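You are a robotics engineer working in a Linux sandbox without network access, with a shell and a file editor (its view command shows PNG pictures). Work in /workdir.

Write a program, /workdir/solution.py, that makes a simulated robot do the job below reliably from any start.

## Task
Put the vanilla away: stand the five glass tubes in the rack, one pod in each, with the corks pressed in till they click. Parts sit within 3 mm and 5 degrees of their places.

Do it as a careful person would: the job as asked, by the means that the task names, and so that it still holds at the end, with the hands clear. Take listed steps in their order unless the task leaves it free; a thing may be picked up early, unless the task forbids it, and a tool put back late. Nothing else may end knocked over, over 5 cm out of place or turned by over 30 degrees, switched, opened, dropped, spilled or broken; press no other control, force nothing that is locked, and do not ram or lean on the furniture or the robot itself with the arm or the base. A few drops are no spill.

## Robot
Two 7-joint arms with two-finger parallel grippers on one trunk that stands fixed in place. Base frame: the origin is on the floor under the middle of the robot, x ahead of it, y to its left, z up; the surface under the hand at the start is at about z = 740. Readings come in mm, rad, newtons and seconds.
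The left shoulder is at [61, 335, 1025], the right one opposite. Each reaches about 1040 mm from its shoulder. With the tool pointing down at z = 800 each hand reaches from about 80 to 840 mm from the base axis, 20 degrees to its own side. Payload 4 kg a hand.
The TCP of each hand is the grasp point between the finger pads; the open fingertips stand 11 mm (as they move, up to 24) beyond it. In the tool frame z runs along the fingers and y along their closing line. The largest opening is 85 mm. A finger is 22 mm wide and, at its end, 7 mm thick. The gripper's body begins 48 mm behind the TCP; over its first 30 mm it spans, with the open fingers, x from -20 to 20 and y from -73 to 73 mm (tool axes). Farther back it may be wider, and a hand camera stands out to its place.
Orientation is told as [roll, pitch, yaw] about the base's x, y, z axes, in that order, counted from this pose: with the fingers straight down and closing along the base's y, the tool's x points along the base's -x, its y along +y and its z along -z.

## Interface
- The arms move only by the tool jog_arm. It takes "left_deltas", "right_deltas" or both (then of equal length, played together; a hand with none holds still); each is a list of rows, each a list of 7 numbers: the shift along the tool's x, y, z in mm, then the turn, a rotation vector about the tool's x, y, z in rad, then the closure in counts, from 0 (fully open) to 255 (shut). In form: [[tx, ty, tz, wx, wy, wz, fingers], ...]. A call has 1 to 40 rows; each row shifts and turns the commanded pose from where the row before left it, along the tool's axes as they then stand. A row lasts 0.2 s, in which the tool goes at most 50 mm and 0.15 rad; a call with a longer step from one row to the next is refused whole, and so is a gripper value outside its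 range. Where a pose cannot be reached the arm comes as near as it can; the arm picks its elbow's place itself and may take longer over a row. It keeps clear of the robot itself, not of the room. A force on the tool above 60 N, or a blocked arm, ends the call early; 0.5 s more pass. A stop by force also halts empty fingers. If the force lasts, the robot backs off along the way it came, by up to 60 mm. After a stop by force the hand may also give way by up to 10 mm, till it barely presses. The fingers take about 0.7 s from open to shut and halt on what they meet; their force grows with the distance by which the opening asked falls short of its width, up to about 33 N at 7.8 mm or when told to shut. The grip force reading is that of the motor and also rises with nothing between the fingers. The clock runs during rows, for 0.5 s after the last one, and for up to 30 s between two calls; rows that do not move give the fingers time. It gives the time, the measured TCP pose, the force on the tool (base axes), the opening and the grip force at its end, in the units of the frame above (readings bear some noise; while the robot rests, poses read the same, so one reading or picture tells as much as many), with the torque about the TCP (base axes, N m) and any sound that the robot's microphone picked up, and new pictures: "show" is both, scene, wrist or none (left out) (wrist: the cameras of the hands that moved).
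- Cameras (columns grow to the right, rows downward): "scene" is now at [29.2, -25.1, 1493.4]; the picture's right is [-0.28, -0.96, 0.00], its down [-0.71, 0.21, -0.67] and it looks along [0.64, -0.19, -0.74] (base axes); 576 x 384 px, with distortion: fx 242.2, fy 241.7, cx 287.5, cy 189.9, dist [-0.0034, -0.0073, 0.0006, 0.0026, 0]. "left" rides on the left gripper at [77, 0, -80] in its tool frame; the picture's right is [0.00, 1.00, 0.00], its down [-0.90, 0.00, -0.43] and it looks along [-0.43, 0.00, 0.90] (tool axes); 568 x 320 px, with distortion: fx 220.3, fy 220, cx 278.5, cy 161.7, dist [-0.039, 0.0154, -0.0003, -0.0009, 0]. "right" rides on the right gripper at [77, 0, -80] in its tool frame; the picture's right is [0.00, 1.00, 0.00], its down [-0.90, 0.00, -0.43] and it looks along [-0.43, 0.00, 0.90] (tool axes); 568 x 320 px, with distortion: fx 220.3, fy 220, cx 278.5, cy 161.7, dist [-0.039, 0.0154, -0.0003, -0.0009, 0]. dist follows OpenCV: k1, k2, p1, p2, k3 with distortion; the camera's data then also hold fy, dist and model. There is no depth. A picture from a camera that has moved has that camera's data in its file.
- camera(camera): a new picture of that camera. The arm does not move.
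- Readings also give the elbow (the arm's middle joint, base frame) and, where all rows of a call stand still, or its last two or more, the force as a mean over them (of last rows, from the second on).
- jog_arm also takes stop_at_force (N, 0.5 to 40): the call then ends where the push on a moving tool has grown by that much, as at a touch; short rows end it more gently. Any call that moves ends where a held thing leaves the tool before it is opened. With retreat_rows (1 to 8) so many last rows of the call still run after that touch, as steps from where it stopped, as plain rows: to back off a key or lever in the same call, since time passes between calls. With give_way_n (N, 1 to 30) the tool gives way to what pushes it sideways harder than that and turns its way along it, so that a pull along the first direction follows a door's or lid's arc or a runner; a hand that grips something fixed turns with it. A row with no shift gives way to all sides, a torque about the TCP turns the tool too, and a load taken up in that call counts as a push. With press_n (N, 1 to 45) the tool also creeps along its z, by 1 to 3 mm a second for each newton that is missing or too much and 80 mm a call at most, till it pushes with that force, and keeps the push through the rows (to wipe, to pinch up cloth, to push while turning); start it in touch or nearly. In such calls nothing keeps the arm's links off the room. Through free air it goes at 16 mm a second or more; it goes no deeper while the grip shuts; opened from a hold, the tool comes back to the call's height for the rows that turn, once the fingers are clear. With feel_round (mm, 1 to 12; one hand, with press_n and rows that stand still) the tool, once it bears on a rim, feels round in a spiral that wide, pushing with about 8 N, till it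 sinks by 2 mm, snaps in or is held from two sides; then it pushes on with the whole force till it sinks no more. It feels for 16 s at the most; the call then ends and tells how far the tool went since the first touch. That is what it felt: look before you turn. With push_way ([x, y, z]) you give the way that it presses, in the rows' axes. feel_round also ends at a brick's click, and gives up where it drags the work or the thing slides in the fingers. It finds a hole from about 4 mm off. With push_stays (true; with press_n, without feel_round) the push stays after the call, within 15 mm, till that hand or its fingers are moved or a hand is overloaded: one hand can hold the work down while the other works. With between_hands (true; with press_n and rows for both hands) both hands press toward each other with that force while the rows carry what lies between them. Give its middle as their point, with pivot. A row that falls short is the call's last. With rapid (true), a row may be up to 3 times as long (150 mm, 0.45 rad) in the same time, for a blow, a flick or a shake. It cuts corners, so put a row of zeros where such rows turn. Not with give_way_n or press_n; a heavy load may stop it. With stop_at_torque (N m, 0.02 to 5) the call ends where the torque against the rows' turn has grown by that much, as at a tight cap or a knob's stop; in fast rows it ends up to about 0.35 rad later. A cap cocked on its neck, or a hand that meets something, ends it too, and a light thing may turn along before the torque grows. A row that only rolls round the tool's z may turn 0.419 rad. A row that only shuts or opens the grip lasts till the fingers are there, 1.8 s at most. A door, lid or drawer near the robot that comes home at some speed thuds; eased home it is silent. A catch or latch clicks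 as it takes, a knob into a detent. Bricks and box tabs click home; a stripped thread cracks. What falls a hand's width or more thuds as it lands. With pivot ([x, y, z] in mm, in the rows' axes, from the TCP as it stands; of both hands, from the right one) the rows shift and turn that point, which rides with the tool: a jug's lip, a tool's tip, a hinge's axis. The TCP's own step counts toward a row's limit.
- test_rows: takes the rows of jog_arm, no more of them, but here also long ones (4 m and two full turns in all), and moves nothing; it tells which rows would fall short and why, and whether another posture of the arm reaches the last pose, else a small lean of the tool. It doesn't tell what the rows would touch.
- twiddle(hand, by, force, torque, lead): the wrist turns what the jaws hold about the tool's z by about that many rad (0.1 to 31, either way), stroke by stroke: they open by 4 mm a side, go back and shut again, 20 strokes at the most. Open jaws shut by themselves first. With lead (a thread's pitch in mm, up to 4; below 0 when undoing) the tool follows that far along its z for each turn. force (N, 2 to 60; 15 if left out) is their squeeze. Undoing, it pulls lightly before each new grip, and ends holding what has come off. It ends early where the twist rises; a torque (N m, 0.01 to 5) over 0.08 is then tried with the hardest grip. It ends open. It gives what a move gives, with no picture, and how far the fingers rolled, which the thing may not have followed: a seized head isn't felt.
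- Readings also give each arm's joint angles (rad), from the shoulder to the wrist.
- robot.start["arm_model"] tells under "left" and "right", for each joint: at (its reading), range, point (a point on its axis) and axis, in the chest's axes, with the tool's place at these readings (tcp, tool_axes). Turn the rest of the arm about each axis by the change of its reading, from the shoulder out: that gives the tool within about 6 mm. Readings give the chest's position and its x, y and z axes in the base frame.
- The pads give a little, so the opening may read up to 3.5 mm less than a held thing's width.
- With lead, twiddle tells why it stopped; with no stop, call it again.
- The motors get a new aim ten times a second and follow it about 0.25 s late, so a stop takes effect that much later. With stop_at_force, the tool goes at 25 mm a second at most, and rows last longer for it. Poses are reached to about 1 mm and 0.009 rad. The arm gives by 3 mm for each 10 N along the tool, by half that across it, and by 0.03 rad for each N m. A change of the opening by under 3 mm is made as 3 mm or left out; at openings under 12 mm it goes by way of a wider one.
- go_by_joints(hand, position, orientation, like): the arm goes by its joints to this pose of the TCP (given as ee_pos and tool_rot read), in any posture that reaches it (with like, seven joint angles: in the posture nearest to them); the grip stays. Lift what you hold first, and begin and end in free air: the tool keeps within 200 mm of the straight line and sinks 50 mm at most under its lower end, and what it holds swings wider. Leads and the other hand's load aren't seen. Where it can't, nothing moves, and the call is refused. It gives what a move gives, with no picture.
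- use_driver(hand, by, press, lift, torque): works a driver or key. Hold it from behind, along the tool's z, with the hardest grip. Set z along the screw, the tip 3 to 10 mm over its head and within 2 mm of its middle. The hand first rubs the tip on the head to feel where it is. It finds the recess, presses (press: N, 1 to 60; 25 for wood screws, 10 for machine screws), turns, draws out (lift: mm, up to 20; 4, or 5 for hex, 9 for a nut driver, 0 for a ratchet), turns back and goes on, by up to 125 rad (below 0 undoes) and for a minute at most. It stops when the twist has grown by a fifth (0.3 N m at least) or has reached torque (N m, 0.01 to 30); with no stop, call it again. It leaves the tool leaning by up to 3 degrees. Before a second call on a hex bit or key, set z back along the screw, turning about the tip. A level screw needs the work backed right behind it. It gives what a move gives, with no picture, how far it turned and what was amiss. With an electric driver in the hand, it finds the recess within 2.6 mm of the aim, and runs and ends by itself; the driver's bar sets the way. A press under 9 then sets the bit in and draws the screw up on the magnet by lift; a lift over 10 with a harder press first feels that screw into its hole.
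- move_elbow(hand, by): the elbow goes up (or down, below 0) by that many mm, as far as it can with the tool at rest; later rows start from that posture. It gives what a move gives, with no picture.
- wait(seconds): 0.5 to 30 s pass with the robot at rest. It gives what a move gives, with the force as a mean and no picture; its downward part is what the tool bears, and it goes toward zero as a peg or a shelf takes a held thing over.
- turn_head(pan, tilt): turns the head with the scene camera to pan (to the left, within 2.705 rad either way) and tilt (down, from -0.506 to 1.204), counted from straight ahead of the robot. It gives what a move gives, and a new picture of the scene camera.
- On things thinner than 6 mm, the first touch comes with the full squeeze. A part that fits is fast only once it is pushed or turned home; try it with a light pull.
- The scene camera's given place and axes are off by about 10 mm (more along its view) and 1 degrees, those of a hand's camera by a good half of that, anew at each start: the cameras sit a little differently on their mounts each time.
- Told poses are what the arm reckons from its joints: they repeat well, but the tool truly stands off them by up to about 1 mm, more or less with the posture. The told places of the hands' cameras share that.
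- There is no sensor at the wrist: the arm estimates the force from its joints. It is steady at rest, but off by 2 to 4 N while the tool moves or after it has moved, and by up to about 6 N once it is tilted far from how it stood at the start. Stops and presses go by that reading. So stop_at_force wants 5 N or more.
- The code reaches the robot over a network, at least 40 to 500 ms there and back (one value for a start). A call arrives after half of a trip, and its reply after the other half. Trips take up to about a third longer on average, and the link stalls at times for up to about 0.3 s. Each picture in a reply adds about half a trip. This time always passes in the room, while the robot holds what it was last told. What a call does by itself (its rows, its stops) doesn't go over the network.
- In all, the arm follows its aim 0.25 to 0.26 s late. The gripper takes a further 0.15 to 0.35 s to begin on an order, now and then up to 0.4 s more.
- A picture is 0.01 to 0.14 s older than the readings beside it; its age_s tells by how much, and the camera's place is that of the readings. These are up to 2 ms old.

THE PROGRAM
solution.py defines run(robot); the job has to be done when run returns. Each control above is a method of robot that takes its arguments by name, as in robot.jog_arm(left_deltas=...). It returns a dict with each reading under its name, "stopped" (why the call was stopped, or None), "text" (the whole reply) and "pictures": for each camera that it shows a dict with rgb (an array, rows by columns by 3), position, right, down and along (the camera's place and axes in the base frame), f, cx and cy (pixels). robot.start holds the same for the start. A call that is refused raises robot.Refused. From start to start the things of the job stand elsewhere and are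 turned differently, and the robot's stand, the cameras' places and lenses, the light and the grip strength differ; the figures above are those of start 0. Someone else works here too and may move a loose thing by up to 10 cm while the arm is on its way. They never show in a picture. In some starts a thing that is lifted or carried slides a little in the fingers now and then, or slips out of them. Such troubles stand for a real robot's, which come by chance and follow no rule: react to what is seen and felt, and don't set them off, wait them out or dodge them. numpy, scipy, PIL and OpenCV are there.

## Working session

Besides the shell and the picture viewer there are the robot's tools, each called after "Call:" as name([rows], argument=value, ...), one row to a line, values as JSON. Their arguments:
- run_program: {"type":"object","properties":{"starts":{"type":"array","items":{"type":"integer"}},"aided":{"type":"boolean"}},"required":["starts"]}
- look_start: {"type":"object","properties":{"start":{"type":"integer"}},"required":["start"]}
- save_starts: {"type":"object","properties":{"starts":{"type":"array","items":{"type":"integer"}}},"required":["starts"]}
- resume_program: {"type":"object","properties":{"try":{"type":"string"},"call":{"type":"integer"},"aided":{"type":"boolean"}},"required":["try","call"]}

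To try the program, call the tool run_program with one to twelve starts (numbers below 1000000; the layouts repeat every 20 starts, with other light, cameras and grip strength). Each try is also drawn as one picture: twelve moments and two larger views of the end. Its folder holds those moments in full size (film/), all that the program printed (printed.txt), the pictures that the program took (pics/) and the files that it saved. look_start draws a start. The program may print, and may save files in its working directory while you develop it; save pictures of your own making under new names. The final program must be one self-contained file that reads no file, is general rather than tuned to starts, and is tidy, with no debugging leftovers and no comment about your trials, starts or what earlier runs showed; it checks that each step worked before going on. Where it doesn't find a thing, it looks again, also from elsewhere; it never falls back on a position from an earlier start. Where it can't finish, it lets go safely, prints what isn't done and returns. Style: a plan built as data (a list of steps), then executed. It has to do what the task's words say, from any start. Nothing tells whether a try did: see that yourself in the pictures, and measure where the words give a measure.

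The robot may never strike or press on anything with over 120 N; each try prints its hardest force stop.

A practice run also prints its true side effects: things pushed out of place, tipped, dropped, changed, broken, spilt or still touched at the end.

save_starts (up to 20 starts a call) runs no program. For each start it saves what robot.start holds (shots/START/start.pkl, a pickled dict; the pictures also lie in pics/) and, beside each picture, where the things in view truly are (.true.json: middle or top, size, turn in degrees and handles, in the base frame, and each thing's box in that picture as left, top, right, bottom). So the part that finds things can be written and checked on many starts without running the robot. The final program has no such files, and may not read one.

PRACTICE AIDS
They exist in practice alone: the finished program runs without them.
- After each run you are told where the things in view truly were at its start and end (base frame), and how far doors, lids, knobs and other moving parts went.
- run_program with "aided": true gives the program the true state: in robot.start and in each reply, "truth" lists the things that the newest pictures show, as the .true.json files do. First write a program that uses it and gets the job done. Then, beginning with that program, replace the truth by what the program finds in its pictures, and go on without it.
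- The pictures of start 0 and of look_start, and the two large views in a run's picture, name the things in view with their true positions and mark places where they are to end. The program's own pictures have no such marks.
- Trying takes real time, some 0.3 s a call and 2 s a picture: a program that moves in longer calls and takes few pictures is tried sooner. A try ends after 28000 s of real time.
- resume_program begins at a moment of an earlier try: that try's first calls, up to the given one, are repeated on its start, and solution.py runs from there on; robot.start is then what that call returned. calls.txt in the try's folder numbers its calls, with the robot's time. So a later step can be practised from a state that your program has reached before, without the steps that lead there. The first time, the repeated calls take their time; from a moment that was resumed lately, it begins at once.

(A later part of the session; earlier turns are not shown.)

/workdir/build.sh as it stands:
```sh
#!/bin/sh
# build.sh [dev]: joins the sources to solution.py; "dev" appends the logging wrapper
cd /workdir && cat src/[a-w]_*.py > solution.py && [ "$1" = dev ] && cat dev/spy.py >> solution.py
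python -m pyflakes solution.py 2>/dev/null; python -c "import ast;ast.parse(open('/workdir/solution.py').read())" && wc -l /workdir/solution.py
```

```bash
cd /workdir && cat src/g_grasp.py src/h_job.py; cat dev/spy.py
```

```text
# ---------------------------------------------------------------- ways to take and to place a part

GRAB = {"tube": 25.0, "pod": 25.5, "cork": 6.0}
OPENING = {"tube": 35.0, "pod": 22.0, "cork": 39.0}
GRIP_WIDTH = {"tube": (21.0, 27.0), "pod": (3.5, 11.0), "cork": (23.5, 29.0)}
# By how much the fingers may stay short of a full grip, where they would touch what the part lies on.
SHALLOWS = {"tube": (0, 3, 5.5, 8), "pod": (0, 3, *np.arange(5.5, 10.1, 0.5)), "cork": (0, 3, 5.5, 8)}
ENTRY = {"tube": RACK_TOP, "pod": MOUTH, "cork": MOUTH}
# How far above its place a part may be let go; the hand with a pod can come to rest on the neighbouring tubes.
SHORTFALL = {"tube": 5.0, "pod": 13.0, "cork": 6.5}
HOVER, FINGER_HALF_WIDTH = 22.0, 11.0
# From which side the hand comes to the rack: degrees off its normal, toward the arm's own side.
SWINGS = (45, 55, 35, 65, 20, 75, 0, 90, -20)
# With less bend than this (rad) the wrist is near its singularity and strays from straight lines.
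WRIST_BEND = 0.3


@dataclass(eq=False)
class Grasp:
    """A pose to close the fingers in, and the part as they will then hold it, in the tool frame."""
    side: str
    p: np.ndarray
    R: np.ndarray
    held: Part

    def hover(self, height=70):
        return within_reach(self.side, self.p + UP * height, self.R), self.R

    def way_out(self, obstacles):
        """The room that hand and part keep as they rise; a stretched arm has to draw in for that."""
        cloud = np.vstack([hand_cloud(round(2 * RADIUS[self.held.kind])), self.held.cloud()])
        return clearance([self.hover(height) for height in range(70, 251, 30)], cloud, obstacles)

    def is_like(self, other, mm, degrees):
        return self.side == other.side and dist(self.p, other.p) < mm and apart(self.R, other.R) < degrees


def pinched(part):
    """A part in the tool frame as the closing pads leave it: centred between them and parallel to them."""
    s = GRAB[part.kind]
    chord = unit(part.along(s) - part.along(0))
    part = part.pivoted(s, spin(np.cross(chord, unit(chord * [1, 0, 1]))))
    return part.shifted([0, -part.along(s)[1], 0, 0, 0, 0])


def upright_tilt(held):
    """The hand's tilt at which the held part stands upright."""
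    return math.degrees(math.atan2(held.axis[0], -held.axis[2]))


def styles(part):
    """The hand's (flip, tilt, bank about the part's axis) for which the pads close across the part."""
    if part.kind != "cork":
        return product((0, 180) if part.kind == "pod" else (0,), (0, -12, 8), (0, 8, -8, 15, -15, 25, -25))
    if part.lying:
        return product((0, 180), (0, -15, 15, -30, 30, 45), (0, 15, -15))
    return product((0,), (12, 25) if part.axis[2] > 0 else (45, -30), range(-180, 180, 30))


def grasps(part, obstacles, like=None):
    """The grasps of a part that are within reach and touch nothing else, the best first."""
    near = [thing for thing in obstacles if thing is not part and thing.gap(part.centre) < 220]
    shut, rated = hand_cloud(round(RADIUS[part.kind])), []
    cloud = np.vstack([hand_cloud(round(OPENING[part.kind])), shut[shut[:, 2] > 0]])
    for flip, tilt, bank in styles(part):
        R = turn(part.axis, bank) @ tool_axes(part.az + flip, tilt)
        taken = replace(part, axis=-part.axis) if part.kind == "pod" and flip else part
        for shallow in SHALLOWS[part.kind]:
            p = taken.along(GRAB[part.kind]) - R[:, 2] * PINCH + UP * shallow
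            room = clearance([(p + UP * z, R) for z in (0, 15, 35, 70)], cloud, near)
            if room > 0.4:
                break
        for side in SIDES:
            grasp = Grasp(side, p, R, pinched(taken.to_tool(p, R)))
            postures = [posture(side, *pose) for pose in ((p, R), (p + UP * 30, R), grasp.hover())]
            if room > 0.4 and all(q is not None for q in postures) and grasp.way_out(near) > min(room, 4):
                cost = 1.2 * shallow - min(room, 5) + 0.04 * angle(R[:, 2], -UP) + 0.01 * abs(azimuth(R[:, 0]))
                cost += 2 * (abs(postures[0][5]) < WRIST_BEND) - 0.01 * OUTWARD[side] * p[1]
                cost += 0.03 * abs(upright_tilt(grasp.held)) * (part.kind == "cork")
                if like:
                    cost += 0.03 * apart(like.R, R) + 2 * (side != like.side)
                rated.append((cost, grasp))
    return [grasp for _, grasp in sorted(rated, key=lambda entry: entry[0])]


def depth(held):
    """How far the held part's foot has to go in beyond its entry; a pod goes as far as the fingers let it."""
    if held.kind == "pod":
        return (UP * PINCH - held.foot) @ held.axis - FINGER_HALF_WIDTH
    return ENTRY[held.kind] - PLACED_HEIGHT[held.kind] + HALF_LENGTH[held.kind] - (held.kind == "cork")


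def handy(side, poses, cloud, obstacles, margin, bend=0.0):
    """Whether the arm reaches all these poses, and keeps the margin there."""
    postures = (posture(side, *pose) for pose in poses)
    return all(q is not None and abs(q[5]) >= bend for q in postures) and clearance(poses, cloud, obstacles) > margin


def placing(side, held, scene, hole, swings=SWINGS, like=None):
    """The first handy pose that holds the part upright just over its entry, or None. Axes near `like` come first."""
    tilt, cloud = upright_tilt(held), hand_cloud(round(OPENING[held.kind]))
    if not -70 < tilt < 105:
        return None
    ways = [tool_axes(scene.rack.normal - OUTWARD[side] * swing + 180 * (tilt < -20), tilt) for swing in swings]
    ways = [spin(np.cross(R @ held.axis, UP)) @ R for R in ways]
    familiar = [(0, R) for R in ways if like is not None and apart(R, like) < 9]
    lead = held.foot - held.side * BOW[held.kind] / 2  # with its bow centred, a pod slides in clear of the glass
    for bend, R in familiar + list(product((WRIST_BEND, 0), ways)):
        p = scene.rack.hole(hole, ENTRY[held.kind] + HOVER) - R @ lead
        column = [(p - UP * z, R) for z in (-15, HOVER, HOVER + depth(held) - 7)]
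        if handy(side, column, cloud, scene.obstacles(but=hole), 3, bend):
            return p, R
    return None


def resting_place(arm, scene):
    """A pose that sets the held part down on a free spot: a cork as near upright as may be, the others flat."""
    held, cloud = arm.held, np.vstack([hand_cloud(60), arm.held.cloud()])
    tilt = np.clip(upright_tilt(held), -30, 45) if held.kind == "cork" else upright_tilt(held) - 90
    spots = [at_height(spot, TABLE) for spot in product(range(420, 760, 25), range(-450, 451, 25))]
    for spot in sorted(spots, key=lambda spot: dist(spot[:2], (540, OUTWARD[arm.side] * 130))):
        if scene.fixtures["table"].gap(spot - UP * 50) > -49 or scene.fixtures["tray"].gap(spot) < 40:
            continue
        for az in (0, -45, 45, -90, 90):
            R = tool_axes(az + 180 * (tilt < -20), tilt)
            p = at_height(spot - R @ held.centre, scene.level(spot) - (cloud @ R.T)[:, 2].min())
            raised = [(p + UP * z, R) for z in (26, 60)]
            if posture(arm.side, p, R) is not None and handy(arm.side, raised, cloud, scene.obstacles(), 25):
                return p, R
    raise Setback(f"no free spot for the {held.kind}")


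# ---------------------------------------------------------------- the job

# Where each hand's camera surveys the table from, as (x, y toward the arm's own side).
LOOKOUTS = ((450, 330), (450, 110), (700, 110), (700, 330), (700, 510), (450, 510))
# How each hand's camera looks at the rack to be calibrated, as (swing, tilt, roll, distance).
CALIBRATION_LOOKS = ((20, 15, 0, 230), (40, 20, 80, 230), (30, 20, -70, 230), (50, 60, 0, 210))
PRESS_EDGE, PRESS_TILT, PRESS_LIMIT = np.array([-FINGER_HALF_WIDTH, 0, FINGERTIP]), 25, 40.0


class Job:
    """The two arms, what is known of the table, and the actions that the plan is made of."""

    def __init__(self, robot):
        self.arms = {side: Arm(robot, side) for side in SIDES}
        self.scene, self.stale, self.surveys, self.tries, self.failed_grasps = Scene(), True, 0, 0, []

    def other(self, arm):
        return next(other for other in self.arms.values() if other is not arm)

    def holder(self):
        return next((arm for arm in self.arms.values() if arm.held), None)

    def nearest_first(self, place):
        return sorted(self.arms.values(), key=lambda arm: -OUTWARD[arm.side] * place[1])

    # moving through free air

    def in_the_way(self, arm):
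        """What can't make room for this arm: the things on the table, and the other arm if it holds a part."""
        other = self.other(arm)
        return self.scene.obstacles() + (other.limbs() if other.held else [])

    def way(self, arm, p, R, opening):
        """The lowest sweep to the pose that keeps clear of everything, or None. Near its ends less room will do."""
        obstacles, cloud = self.scene.obstacles() + self.other(arm).limbs(), arm.cloud(opening)
        ends = [(pose[0], clearance([pose], cloud, obstacles) - 1.5) for pose in (arm.aim, (p, R))]
        lowest = (max if self.stale else min)(p[2], arm.aim[0][2])
        for height in np.arange(lowest, max(lowest, 1120) + 21, 20):
            if legs := arm.sweep(p, R, height):
                rise, cross, sink = legs
                margins = [min(22, *(room + 0.2 * dist(place, end) for end, room in ends)) for place, _ in cross]
                if (np.all(clearances(cross, cloud, obstacles) > margins)
                        and min((place + cloud @ axes.T)[:, 2].min() for place, axes in cross) > TABLE + 55
                        and all(clearance(leg, cloud, obstacles) > min(4, room)
                                for leg, (_, room) in zip((rise, sink), ends))):
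                    return legs
        return None

    def travel(self, arm, p, R, opening=None):
        """Sweep to the pose; the other hand, if empty, makes room first."""
        other, opening = self.other(arm), arm.opening if opening is None or arm.held else opening
        if not other.held and (clearance([(p, R), (p - UP * 80, R)], arm.cloud(opening), other.limbs()) < 25
                               or not self.way(arm, p, R, opening)):
            self.park(other)
        self.sweep(arm, p, R, opening)

    def sweep(self, arm, p, R, opening):
        legs = self.way(arm, p, R, opening)
        if legs is None:
            raise Hindered(f"no free way for the {arm.side} hand")
        rise, cross, sink = legs
        arm.opening = opening
        arm.follow(rise + cross, 4 if arm.held and angle(arm.aim[1][:, 2], R[:, 2]) > 40 else 40)
        if arm.is_awkward(*cross[-1], 0.35):
            self.ease(arm, *cross[-1])
        if arm.is_awkward(*cross[-1], 0.6):
            raise Hindered(f"the {arm.side} arm does not reach its pose with the elbow up")
        arm.follow(sink)

    def ease(self, arm, p, R):
        """Take a comfortable posture high over the pose, where the hand can swing freely, and come down again."""
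        goal = aloft(arm.side, p, R)
        self.swing(arm, aloft(arm.side, *arm.aim), goal)
        if arm.read("joint angles")[1] < 0:  # an elbow that has gone over the top only comes back near the shoulder
            goal = aloft(arm.side, MIRROR[arm.side] @ SHOULDER + X * 340, R)
            self.swing(arm, goal, goal)
        if arm.is_at(*goal, 35, 5):
            arm.follow(evenly(arm.side, [arm.aim, aloft(arm.side, p, R), (p, R)]))

    def swing(self, arm, start, goal):
        """Go to the start, and from there by the joints to a comfortable posture at the goal, if there is room."""
        q = posture(arm.side, *goal)
        if q is not None:
            arm.follow(evenly(arm.side, [arm.aim, start]))
            stages = arm.stages(*goal, q)
            if clearance([(p - UP * 50, R) for p, R, _ in stages], arm.cloud(), self.in_the_way(arm)) > 10:
                for stage in stages:
                    arm.by_joints(*stage)

    def park(self, arm):
        p, R = np.array([540.0, OUTWARD[arm.side] * 450, 1000]), tool_axes(0, 15)
        if not arm.is_at(p, R, 20, 10):
            self.sweep(arm, p, R, arm.opening)

    def go_to_one_of(self, arm, poses, opening, margin=15):
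        """Travel to the first of the poses that is within reach and free. Tells whether there was one."""
        for p, R in poses:
            if handy(arm.side, [(p, R)], arm.cloud(opening), self.in_the_way(arm), margin):
                with suppress(Hindered):
                    self.travel(arm, p, R, opening)
                    return True
        return False

    # looking

    def survey(self):
        """Pictures of the whole table from above, each time from somewhat other places."""
        R, views = tool_axes(0, 25), []
        aside = heading(137 * self.surveys) * min(self.surveys, 1) * 30
        self.surveys += 1
        for arm, (x, y) in product(self.arms.values(), LOOKOUTS):
            eye = np.array([x, OUTWARD[arm.side] * y, 1150 if arm.held else 1085]) + aside
            if self.go_to_one_of(arm, [(within_reach(arm.side, eye - R @ CAMERA_PLACE, R), R)], FULL_OPENING):
                views.append(arm.look())
        return views

    def calibrate(self):
        """Find the rack, learn from it how the hands' cameras sit, and find everything else."""
        self.scene, self.stale = Scene(), True
        views, racks = self.survey(), []
        for arm in self.arms.values():
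            own = [view for view in views if view.side == arm.side]
            if not own:
                raise Lost(f"the {arm.side} hand can't look at the table")
            arm.mount = rough_mount(own)
        for view in views:
            view.remount(self.arms[view.side].mount)
        self.scene.find_fixture(views, "rack", 0.6)  # the views agree only roughly before the calibration
        rough = self.scene.rack
        for arm in self.arms.values():
            out, looks = OUTWARD[arm.side], []
            for swing, tilt, roll, distance in CALIBRATION_LOOKS:
                R = tool_axes(-out * (swing + 5 * self.tries), tilt, out * roll)
                p = rough.hole(2) - R @ (unit([-0.3, 0, 0.95]) * distance + CAMERA_PLACE)
                if self.go_to_one_of(arm, [(p, R), (p + UP * 30, R)], FULL_OPENING):
                    looks.append(arm.look())
            self.park(arm)
            if len(looks) < 2:
                raise Lost("the rack is out of reach")
            arm.mount, rack, support = calibrate(looks, rough, arm.mount)
            if support < SEEN["mount"]:
                raise Lost(f"the {arm.side} camera does not see the rack clearly")
            racks.append(rack)
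            views += looks
        if dist(racks[0].centre, racks[1].centre) > 4:
            raise Lost("the two cameras disagree about the rack")
        for view in views:
            view.remount(self.arms[view.side].mount)
        self.scene.fixtures["rack"] = racks[0].toward(racks[1], 0.5)
        self.scene.take_stock(views, [])
        self.stale = False

    def refresh(self):
        if self.stale:
            self.scene.take_stock(self.survey(), [arm.held.kind for arm in self.arms.values() if arm.held])
< truncated lines 290-434 >
....scene.placed.add((kind, hole))
            if kind != "cork" and not self.is_in_place([self.other(arm), arm], kind, hole):
                self.scene.placed.remove((kind, hole))
                raise Lost(f"the {kind} is not seen in its place")
        self.scene.placed.add((kind, hole))

    def press(self, hole):
        """Press a cork in with the shut fingertips till it clicks."""
        self.put("cork", hole)
        self.refresh()
        top = self.scene.goal("cork", hole).top
        for arm, swing in product(self.nearest_first(top), SWINGS):
            R = tool_axes(self.scene.rack.normal - OUTWARD[arm.side] * swing, PRESS_TILT)
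            p = top + UP * 15 - R @ PRESS_EDGE
            if handy(arm.side, [(p + UP * z, R) for z in (-10, 30)], hand_cloud(0), self.scene.obstacles(), 2):
                break
        else:
            raise Setback(f"cork {hole + 1} is out of reach")
        self.travel(arm, p + UP * 20, R, 0)
        arm.steer(p, R)
        start, idle, arm.heard = arm.aim[0], arm.read("wrist_force")[2], ""
        try:
            excess = arm.feel_down(23, 4) - 8
            if abs(excess) > 4:
                self.scene.placed.remove(("cork", hole))
                if excess < 0:
                    raise Lost("the cork is not felt on its tube")
                self.scene.loose.insert(0, Part.resting("cork", top - UP * 7))
                raise Setback("the cork sits askew and has to be taken anew")
            for _ in range(16):
                arm.shift(-UP * 2.5)
                if "snap" in arm.heard or arm.read("wrist_force")[2] - idle > PRESS_LIMIT:
                    break
            if "snap" not in arm.heard:
                raise Setback("the cork did not click")
        finally:
            arm.shift(start + UP * 20 - arm.aim[0])

    def let_go(self):
        if arm := self.holder():
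            self.set_down(arm)

    def withdraw(self):
        self.let_go()
        for arm in self.arms.values():
            self.park(arm)


# ---------------------------------------------------------------- the plan

TRIES, MOST_FAILURES = 8, 2


@dataclass
class Step:
    name: str
    action: object
    arguments: tuple = ()
    needs: tuple = ()


def make_plan():
    """Tubes go in toward the left arm's side and pods toward the right arm's, so that the hands pass over nothing."""
    look = Step("find the rack and the parts", Job.calibrate)
    tubes = [Step(f"stand a tube in hole {k + 1}", Job.put, ("tube", k), (look,)) for k in range(5)]
    pods = [Step(f"put a pod in tube {k + 1}", Job.put, ("pod", k), (tubes[k],)) for k in range(5)]
    plan = [look, *tubes, *reversed(pods)]
    for k in range(5):
        cork = Step(f"set a cork in tube {k + 1}", Job.put, ("cork", k), (pods[k],))
        plan += [cork, Step(f"press the cork of tube {k + 1} till it clicks", Job.press, (k,), (cork,))]
    return plan + [Step("take the hands clear", Job.withdraw)]


def attempt(robot, job, step):
    """Try a step till it works or the tries are used up. Tells whether it worked."""
    for job.tries in range(TRIES):
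        try:
            step.action(job, *step.arguments)
            return True
        except (Setback, robot.Refused) as trouble:
            print(f"{step.name}: {trouble}")
            job.stale |= isinstance(trouble, Lost) or job.tries == TRIES // 2
    return False


def run(robot):
    job, plan, done, failed = Job(robot), make_plan(), [], []
    for step in plan:
        if all(need in done for need in step.needs) and (len(failed) < MOST_FAILURES or step is plan[-1]):
            (done if attempt(robot, job, step) else failed).append(step)
            attempt(robot, job, Step("let go", Job.let_go))
    missing = [step.name for step in plan if step not in done]
    print("Not done: " + "; ".join(missing) if missing else "All five tubes are filled and corked.")


# ================= development only: logs against the truth, saves pictures
import pickle, time, traceback
KIND = {'glass tube': 'tube', 'whole vanilla pod': 'pod', 'cork stopper': 'cork', 'tube rack': 'rack'}
np.set_printoptions(suppress=True, precision=1, linewidth=200)
class Spy:
    def __init__(s, robot):
        s.r, s.start, s.Refused = robot, robot.start, robot.Refused; s.n = 0; s.last = dict(robot.start); s.tags = []; s.truth = None; s.job = None
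        s.f = open('log.txt', 'w'); s.step = ''
    def log(s, *a):
        print(*a, file=s.f, flush=True)
    def __getattr__(s, name):
        def call(**kw):
            try: rep = getattr(s.r, name)(**kw)
            except s.Refused as e: s.log('REFUSED', name, e, kw if name == 'go_by_joints' else ''); s.n += 1; raise
            s.n += 1
            s.last.update({k: v for k, v in rep.items() if k != 'pictures'})
            side = kw.get('hand') or kw.get('camera') or ('left' if 'left_deltas' in kw else 'right')
            tag = s.tags[-1] if s.tags else ''
            if name == 'camera':
                pic = dict(rep['pictures'][side]); pic['png'] = cv2.imencode('.png', pic.pop('rgb'))[1]; s.truth = rep.get('truth')
                J = s.job; flat = lambda t: None if t is None else dict(vars(t))
                state = dict(mount=J.arms[side].mount, fixtures={k: flat(v) for k, v in J.scene.fixtures.items()}, loose=[flat(p) for p in J.scene.loose], placed=set(J.scene.placed), held={h: flat(a.held) for h, a in J.arms.items()}, step=s.step)
                pickle.dump(dict(pic=pic, cam=side, tag=tag, truth=s.truth, state=state, readings={k: v for k, v in s.last.items() if k not in ('text', 'truth', 'arm_model')}), open(f'v{s.n:04d}_{tag}_{side}.pkl', 'wb'))
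                s.log(f'  {s.n} PIC {tag} {side}')
            else:
                s.log(' ', s.n, rep['time_s'], name[:3], side[0], tag, len(kw.get(side + '_deltas', [])), rep[side + '_ee_pos'], 'w', rep[side + '_width'], 'F', rep[side + '_wrist_force'], np.round(rep[side + '_joint angles'], 2).tolist(), (rep['stopped'] or '')[:60], ('HEARD ' + str(rep['heard'])) if rep.get('heard') else '')
                if rep.get('heard') and rep['heard'] != 'snap': print('   heard', rep['heard'], 'at call', s.n, s.step, tag)
            return rep
        return call
    def err(s, thing):
        T = [t for t in s.truth or [] if KIND.get(t['name']) == thing.kind]
        if not T: return ''
        t = min(T, key=lambda t: dist(t['centre'], thing.centre)); c = np.array(t['centre']); c[2] = np.mean(t['foot_top_z'])
        if thing.kind == 'rack': return f"err {(thing.centre - c)[:2]} {thing.normal - t['yaw'] - 90:.1f}"
        a = math.radians(t['tilt']); ax = heading(t['yaw'] + 90) * math.sin(a) + UP * math.cos(a); e = angle(ax, thing.axis)
        if thing.kind == 'pod' and e > 90: ax, e = -ax, 180 - e
        return f"err {thing.centre - c} {e:.1f}deg foot {thing.centre - c - (thing.axis - ax) * HALF_LENGTH[thing.kind]} (tilt {t['tilt']})"
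SPY = None
def tagged(cls, name, tag=None, after=None):
    f = getattr(cls, name)
    def g(self, *a, **k):
        if tag: SPY.tags.append(tag)
        try: r = f(self, *a, **k)
        finally:
            if tag: SPY.tags.pop()
        if after: after(self, r, *a)
        return r
    setattr(cls, name, g)
for _n in ('survey', 'calibrate', 'witness', 'is_in_place', 'take', 'close_on', 'line_up', 'insert', 'set_down', 'press', 'park', 'ease'): tagged(Job, _n, _n.replace('_', ''))
tagged(Scene, 'take_stock', after=lambda sc, r, *a: [SPY.log('STOCK', P.kind, P.centre, round(getattr(P, 'normal', None) or 0, 1)) for P in [*sc.fixtures.values(), *sc.loose]])
tagged(Scene, 'follow_rack', after=lambda sc, r, *a: SPY.log('RACK', SPY.err(sc.rack)))
tagged(Scene, 'in_hand', after=lambda sc, r, held, pose, *a: SPY.log('HELD', held.kind, 'kept' if r is held else 'ADOPTED', 'prior', SPY.err(held.from_tool(*pose))))
tagged(Arm, 'feel_down', after=lambda arm, r, drop, *a: SPY.log('FEEL', SPY.tags[-1], arm.held.kind if arm.held else '', f'drop {drop:.1f} left {r:.1f}'))
tagged(Arm, 'push_down', after=lambda arm, r, rows: SPY.log('PUSH', arm.held.kind, rows, f'sank {r:.1f}'))
_bf, _cal, _dk, _attempt, _run = best_fit, calibrate, darkness, attempt, run
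def best_fit(*a, **k):
    r = _bf(*a, **k); import sys; fr = sys._getframe(1); who = fr.f_code.co_name
    if who == 'identify': who = fr.f_back.f_code.co_name
    SPY.log('FIT', who, r[0].kind, f'{r[1]:.2f}', r[0].centre, '' if isinstance(r[0], Fixture) else f'tilt {angle(r[0].axis, UP):.0f}', SPY.err(r[0]) if who != 'find_parts' else '')
    return r
def calibrate(*a):
    r = _cal(*a); SPY.log('CAL', r[0].round(2).tolist(), f'{r[2]:.2f}', SPY.err(r[1]), len(a[0])); return r
def darkness(*a):
    r = _dk(*a); SPY.log('DARK', f'{r:.2f}', SPY.err(Part.resting('pod', a[1]))); return r
def attempt(robot, job, step):
    SPY.job = job; SPY.step = step.name; SPY.log('STEP', step.name, 'cpu %.0f' % time.process_time())
    act = step.action
    def action(*a):
        try: return act(*a)
        except Exception as e:
            SPY.log('TROUBLE', type(e).__name__, e); print('   [call %d]' % SPY.n, end=' '); raise
    return _attempt(robot, job, replace(step, action=action))
def run(robot):
    global SPY
    SPY = Spy(robot)
    try: _run(SPY)
    except Exception: traceback.print_exc(); SPY.log(traceback.format_exc())
    print('calls', SPY.n, 'time', SPY.last['time_s'], 'cpu %.0f' % time.process_time())
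# ---- development only: pretend that no grasp is found till a part has been looked at from near
_glanced = set()
_cg, _gl = Job.choose_grasp, Job.glance
def choose_grasp(self, part, hole, like=None):
    if (part.kind, hole) in (('tube', 2), ('pod', 1), ('cork', 1), ('cork', 4)) and (part.kind, hole) not in _glanced and like is None:
        self.pending = (part.kind, hole); return None
    return _cg(self, part, hole, like)
def glance(self, arm, part, R):
    r = _gl(self, arm, part, R)
    if getattr(self, 'pending', None): _glanced.add(self.pending); SPY.log('GLANCED', self.pending, len(r)); self.pending = None
    return r
Job.choose_grasp, Job.glance = choose_grasp, glance
_put = Job.put
def put(self, kind, hole):
    if kind == 'pod': SPY.log('LEANSET', hole, 0, 1.7)
    return _put(self, kind, hole)
Job.put = put
_wd = Job.withdraw
def withdraw(self):
    _wd(self); arm = self.arms['right']; SPY.tags.append('end'); self.witness(arm, 2); SPY.tags.pop(); self.park(arm)
Job.withdraw = withdraw
```

```bash
cd /workdir && sed -n 150,310p src/h_job.py
```

```text
            view.remount(self.arms[view.side].mount)
        self.scene.fixtures["rack"] = racks[0].toward(racks[1], 0.5)
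        self.scene.take_stock(views, [])
        self.stale = False

    def refresh(self):
        if self.stale:
            self.scene.take_stock(self.survey(), [arm.held.kind for arm in self.arms.values() if arm.held])
            self.stale = False

    def glance(self, arm, part, R):
        """A picture of a loose part from near and aside, as a list that is empty where the hand can't get there."""
        first = OUTWARD[arm.side] * (-1) ** self.tries
        asides = [(within_reach(arm.side, part.centre - R @ [-5, way * y, z], R), R)
                  for y, z in ((135, 115), (90, 115), (135, 160), (135, 210)) for way in (-first, first)]
        return [arm.look()] if self.go_to_one_of(arm, asides, OPENING[part.kind], 22) else []

    def witness(self, arm, hole):
        """A picture of the hole from this arm's side, as a list that is empty where it can't get there."""
        out, rack, poses = OUTWARD[arm.side], self.scene.rack, []
        for distance, swing in product((185, 230), np.roll((45, 30, 60), -self.tries)):
            az = rack.normal - out * swing
            R = tool_axes(az - out * 5, 40, out * 90)
            poses.append((rack.hole(hole, RACK_TOP + 205) - heading(az) * distance - R @ CAMERA_PLACE, R))
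        return [arm.look()] if self.go_to_one_of(arm, poses, 10) else []

    def is_in_place(self, arms, kind, hole):
        """Whether the first of the arms that can look at the hole sees a part in its place there."""
        for arm in arms:
            for view in self.witness(arm, hole):
                return self.scene.shows(view, kind, hole)
        raise Setback(f"hole {hole + 1} can't be looked at")

    # taking

    def choose_grasp(self, part, hole, like=None):
        """The best grasp from which the part can go to its place, else the best at all, else None."""
        options = grasps(part, self.scene.obstacles(), like)
        options.sort(key=lambda grasp: sum(grasp.is_like(failed, 20, 5) for failed in self.failed_grasps))
        direct = (grasp for grasp in options if placing(grasp.side, grasp.held, self.scene, hole))
        return next(direct, options[0] if options else None)

    def take(self, kind, hole):
        """Pick up a part of this kind; gives the arm that holds it."""
        for closer, part in product((False, True), [part for part in self.scene.loose if part.kind == kind]):
            if closer:  # none offers a grasp, but from afar a part may seem to rest otherwise than it does
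                views = self.glance(self.nearest_first(part.centre)[0], part, tool_axes(0, 12))
                part = self.scene.look_again(part, views) if views else part
            if grasp := self.choose_grasp(part, hole):
                try:
                    return self.close_on(*self.approach(part, grasp, hole))
                except Setback:
                    self.failed_grasps.append(grasp)
                    raise
        raise Lost(f"no {kind} was found that can be taken")

    def approach(self, part, grasp, hole):
        """Look at the part from aside and from over its grasp, till the grasp stays the same. Gives part and grasp."""
        views = self.glance(self.arms[grasp.side], part, grasp.R)
        for _ in range(4):
            if views:
                part = self.scene.look_again(part, views[:1] + views[1:][-1:])
                hovered, grasp = grasp, self.choose_grasp(part, hole, grasp)
                if grasp is None:
                    raise self.scene.doubt(part, "can't be taken where it lies")
                if len(views) > 1 and grasp.is_like(hovered, 8, 8):
                    return part, grasp
            self.travel(self.arms[grasp.side], *grasp.hover(), OPENING[part.kind])
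            views.append(self.arms[grasp.side].look())
        raise self.scene.doubt(part, "is seen differently at each look")

    def close_on(self, part, grasp):
        arm, kind = self.arms[grasp.side], part.kind
        arm.steer(grasp.p + UP * 28, grasp.R)
        try:
            if arm.feel_down(28) > 4:
                raise self.scene.doubt(part, "has something in the way of the fingers")
            lowest = arm.pose()[0][2] + (0.5 if arm.reply["stopped"] else 0.0)
            arm.steer(at_height(grasp.p, max(grasp.p[2], lowest)), grasp.R)
            self.scene.check(part, arm.look())
            p, R = arm.pose()
            if not GRIP_WIDTH[kind][0] < arm.grip(0) < GRIP_WIDTH[kind][1]:
                arm.grip(OPENING[kind])
                raise self.scene.doubt(part, "is not felt between the fingers")
            self.scene.loose.remove(part)
            arm.held = pinched(grasp.held.from_tool(grasp.p, grasp.R).to_tool(p, R))
        finally:
            arm.shift(UP * 50)
        return arm

    # placing

    def line_up(self, arm, hole):
        """Bring the held part over its entry, and see how it sits in the fingers and where the rack stands."""
        swings = np.roll(SWINGS, -(self.tries // 2))
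        for looks in range(5):
            pose = placing(arm.side, arm.held, self.scene, hole, swings, arm.aim[1] if looks else None)
            if pose is None:
                return False
            if looks and arm.is_at(*pose, 7, 5):
                arm.steer(*pose)
                return True
            self.travel(arm, *pose)
            views = self.witness(self.other(arm), hole) if abs(upright_tilt(arm.held)) > 35 else []
            views.append(arm.look())
            self.scene.follow_rack(views, arm.limbs())
            if arm.held.kind != "cork":  # the fingers hide too much of a cork, so that goes by feel alone
                arm.held = self.scene.in_hand(arm.held, arm.pose(), views, GRAB[arm.held.kind])
        raise Setback(f"the {arm.held.kind} is seen differently at each look")

    def insert(self, arm):
        """Lower the held part into its place, let go and draw back."""
        kind, top = arm.held.kind, arm.aim[0]
        beyond = {"tube": 6, "pod": 2, "cork": 4}[kind]
        short = arm.feel_down(HOVER + depth(arm.held) + beyond, 4 if kind == "cork" else 10) - beyond
        sunk, blocked = math.inf, kind == "cork" and short > depth(arm.held) + 6
        while short > 4 and sunk > 1 and not blocked:
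            sunk = arm.push_down(min(20, 4 + round(short / 2)))
            short -= sunk
        if short > 5 and kind != "pod" and not blocked:
            short -= arm.push_down(2, feel_round=5)
        if short > SHORTFALL[kind]:
            arm.shift(top - arm.aim[0])
            raise Setback(f"the {kind} met something {short:.0f} mm above its place")
        arm.held = None
        arm.grip(OPENING[kind] - 4)
        arm.shift(UP * 10 - arm.aim[1][:, 2] * 55)

    def set_down(self, arm):
        p, R = resting_place(arm, self.scene)
        self.travel(arm, within_reach(arm.side, p + UP * 60, R), R)
        arm.steer(p + UP * 25, R)
        arm.feel_down(28, 4)
        part, arm.held = arm.held.from_tool(*arm.pose()), None
        arm.grip(60)
        arm.shift(UP * 70)
        self.scene.loose.insert(0, Part.resting(part.kind, part.centre, azimuth(part.axis), 90 * (part.axis[2] < 0.9)))

    def put(self, kind, hole):
        """Fetch a part and put it in its place; one that lies awkwardly is first set down another way."""
        arms = self.nearest_first(self.scene.rack.hole(hole))
        if (kind, hole) in self.scene.placed:
            return
        if not (self.tries and not self.holder() and self.is_in_place(arms, kind, hole)):
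            self.refresh()
            if kind == "cork" and self.tries % 2 == 0:  # one that keeps failing may have slid in the fingers
                self.let_go()
            arm = self.holder() or self.take(kind, hole)
            if not self.line_up(arm, hole):
                self.set_down(arm)
                raise Setback(f"the {kind} had to be set down to be taken anew")
            self.insert(arm)
            self.scene.placed.add((kind, hole))
            if kind != "cork" and not self.is_in_place([self.other(arm), arm], kind, hole):
                self.scene.placed.remove((kind, hole))
                raise Lost(f"the {kind} is not seen in its place")
        self.scene.placed.add((kind, hole))

    def press(self, hole):
        """Press a cork in with the shut fingertips till it clicks."""
        self.put("cork", hole)
```

```bash
cd /workdir && diff -r src src_032
```

```text
diff -r src/f_scene.py src_032/f_scene.py
63c63
<     def find_fixture(self, views, kind, strictness=1.0):
---
>     def find_fixture(self, views, kind):
66c66
<         if support < strictness * SEEN[kind]:
---
>         if support < SEEN[kind]:
diff -r src/g_grasp.py src_032/g_grasp.py
11,12d10
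< # How far above its place a part may be let go; the hand with a pod can come to rest on the neighbouring tubes.
< SHORTFALL = {"tube": 5.0, "pod": 13.0, "cork": 6.5}
43,44c41,42
<     chord = unit(part.along(s) - part.along(0))
<     part = part.pivoted(s, spin(np.cross(chord, unit(chord * [1, 0, 1]))))
---
>     tangent = unit(part.along(s + 1) - part.along(s - 1))
>     part = part.pivoted(s, spin(np.cross(tangent, unit(tangent * [1, 0, 1]))))
109d106
<     lead = held.foot - held.side * BOW[held.kind] / 2  # with its bow centred, a pod slides in clear of the glass
111c108
<         p = scene.rack.hole(hole, ENTRY[held.kind] + HOVER) - R @ lead
---
>         p = scene.rack.hole(hole, ENTRY[held.kind] + HOVER) - R @ held.foot
diff -r src/h_job.py src_032/h_job.py
130c130
<         self.scene.find_fixture(views, "rack", 0.6)  # the views agree only roughly before the calibration
---
>         self.scene.find_fixture(views, "rack")
160,166d159
<     def glance(self, arm, part, R):
<         """A picture of a loose part from near and aside, as a list that is empty where the hand can't get there."""
<         first = OUTWARD[arm.side] * (-1) ** self.tries
<         asides = [(within_reach(arm.side, part.centre - R @ [-5, way * y, z], R), R)
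<                   for y, z in ((135, 115), (90, 115), (135, 160), (135, 210)) for way in (-first, first)]
<         return [arm.look()] if self.go_to_one_of(arm, asides, OPENING[part.kind], 22) else []
< 
194,198c187,188
<         for closer, part in product((False, True), [part for part in self.scene.loose if part.kind == kind]):
<             if closer:  # none offers a grasp, but from afar a part may seem to rest otherwise than it does
<                 views = self.glance(self.nearest_first(part.centre)[0], part, tool_axes(0, 12))
<                 part = self.scene.look_again(part, views) if views else part
<             if grasp := self.choose_grasp(part, hole):
---
>         for part in self.scene.loose:
>             if part.kind == kind and (grasp := self.choose_grasp(part, hole)):
208c198,202
<         views = self.glance(self.arms[grasp.side], part, grasp.R)
---
>         arm, R, opening = self.arms[grasp.side], grasp.R, OPENING[part.kind]
>         first = OUTWARD[arm.side] * (-1) ** self.tries
>         asides = [(within_reach(arm.side, part.centre - R @ [-5, way * y, z], R), R)
>                   for y, z in ((135, 115), (90, 115), (135, 160), (135, 210)) for way in (-first, first)]
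>         views = [arm.look()] if self.go_to_one_of(arm, asides, opening, 22) else []
217c211
<             self.travel(self.arms[grasp.side], *grasp.hover(), OPENING[part.kind])
---
>             self.travel(self.arms[grasp.side], *grasp.hover(), opening)
271c265
<         if short > SHORTFALL[kind]:
---
>         if short > (6.5 if kind == "cork" else 5):
```

```bash
cd /workdir && ./build.sh dev
```

```text
1708 /workdir/solution.py
```

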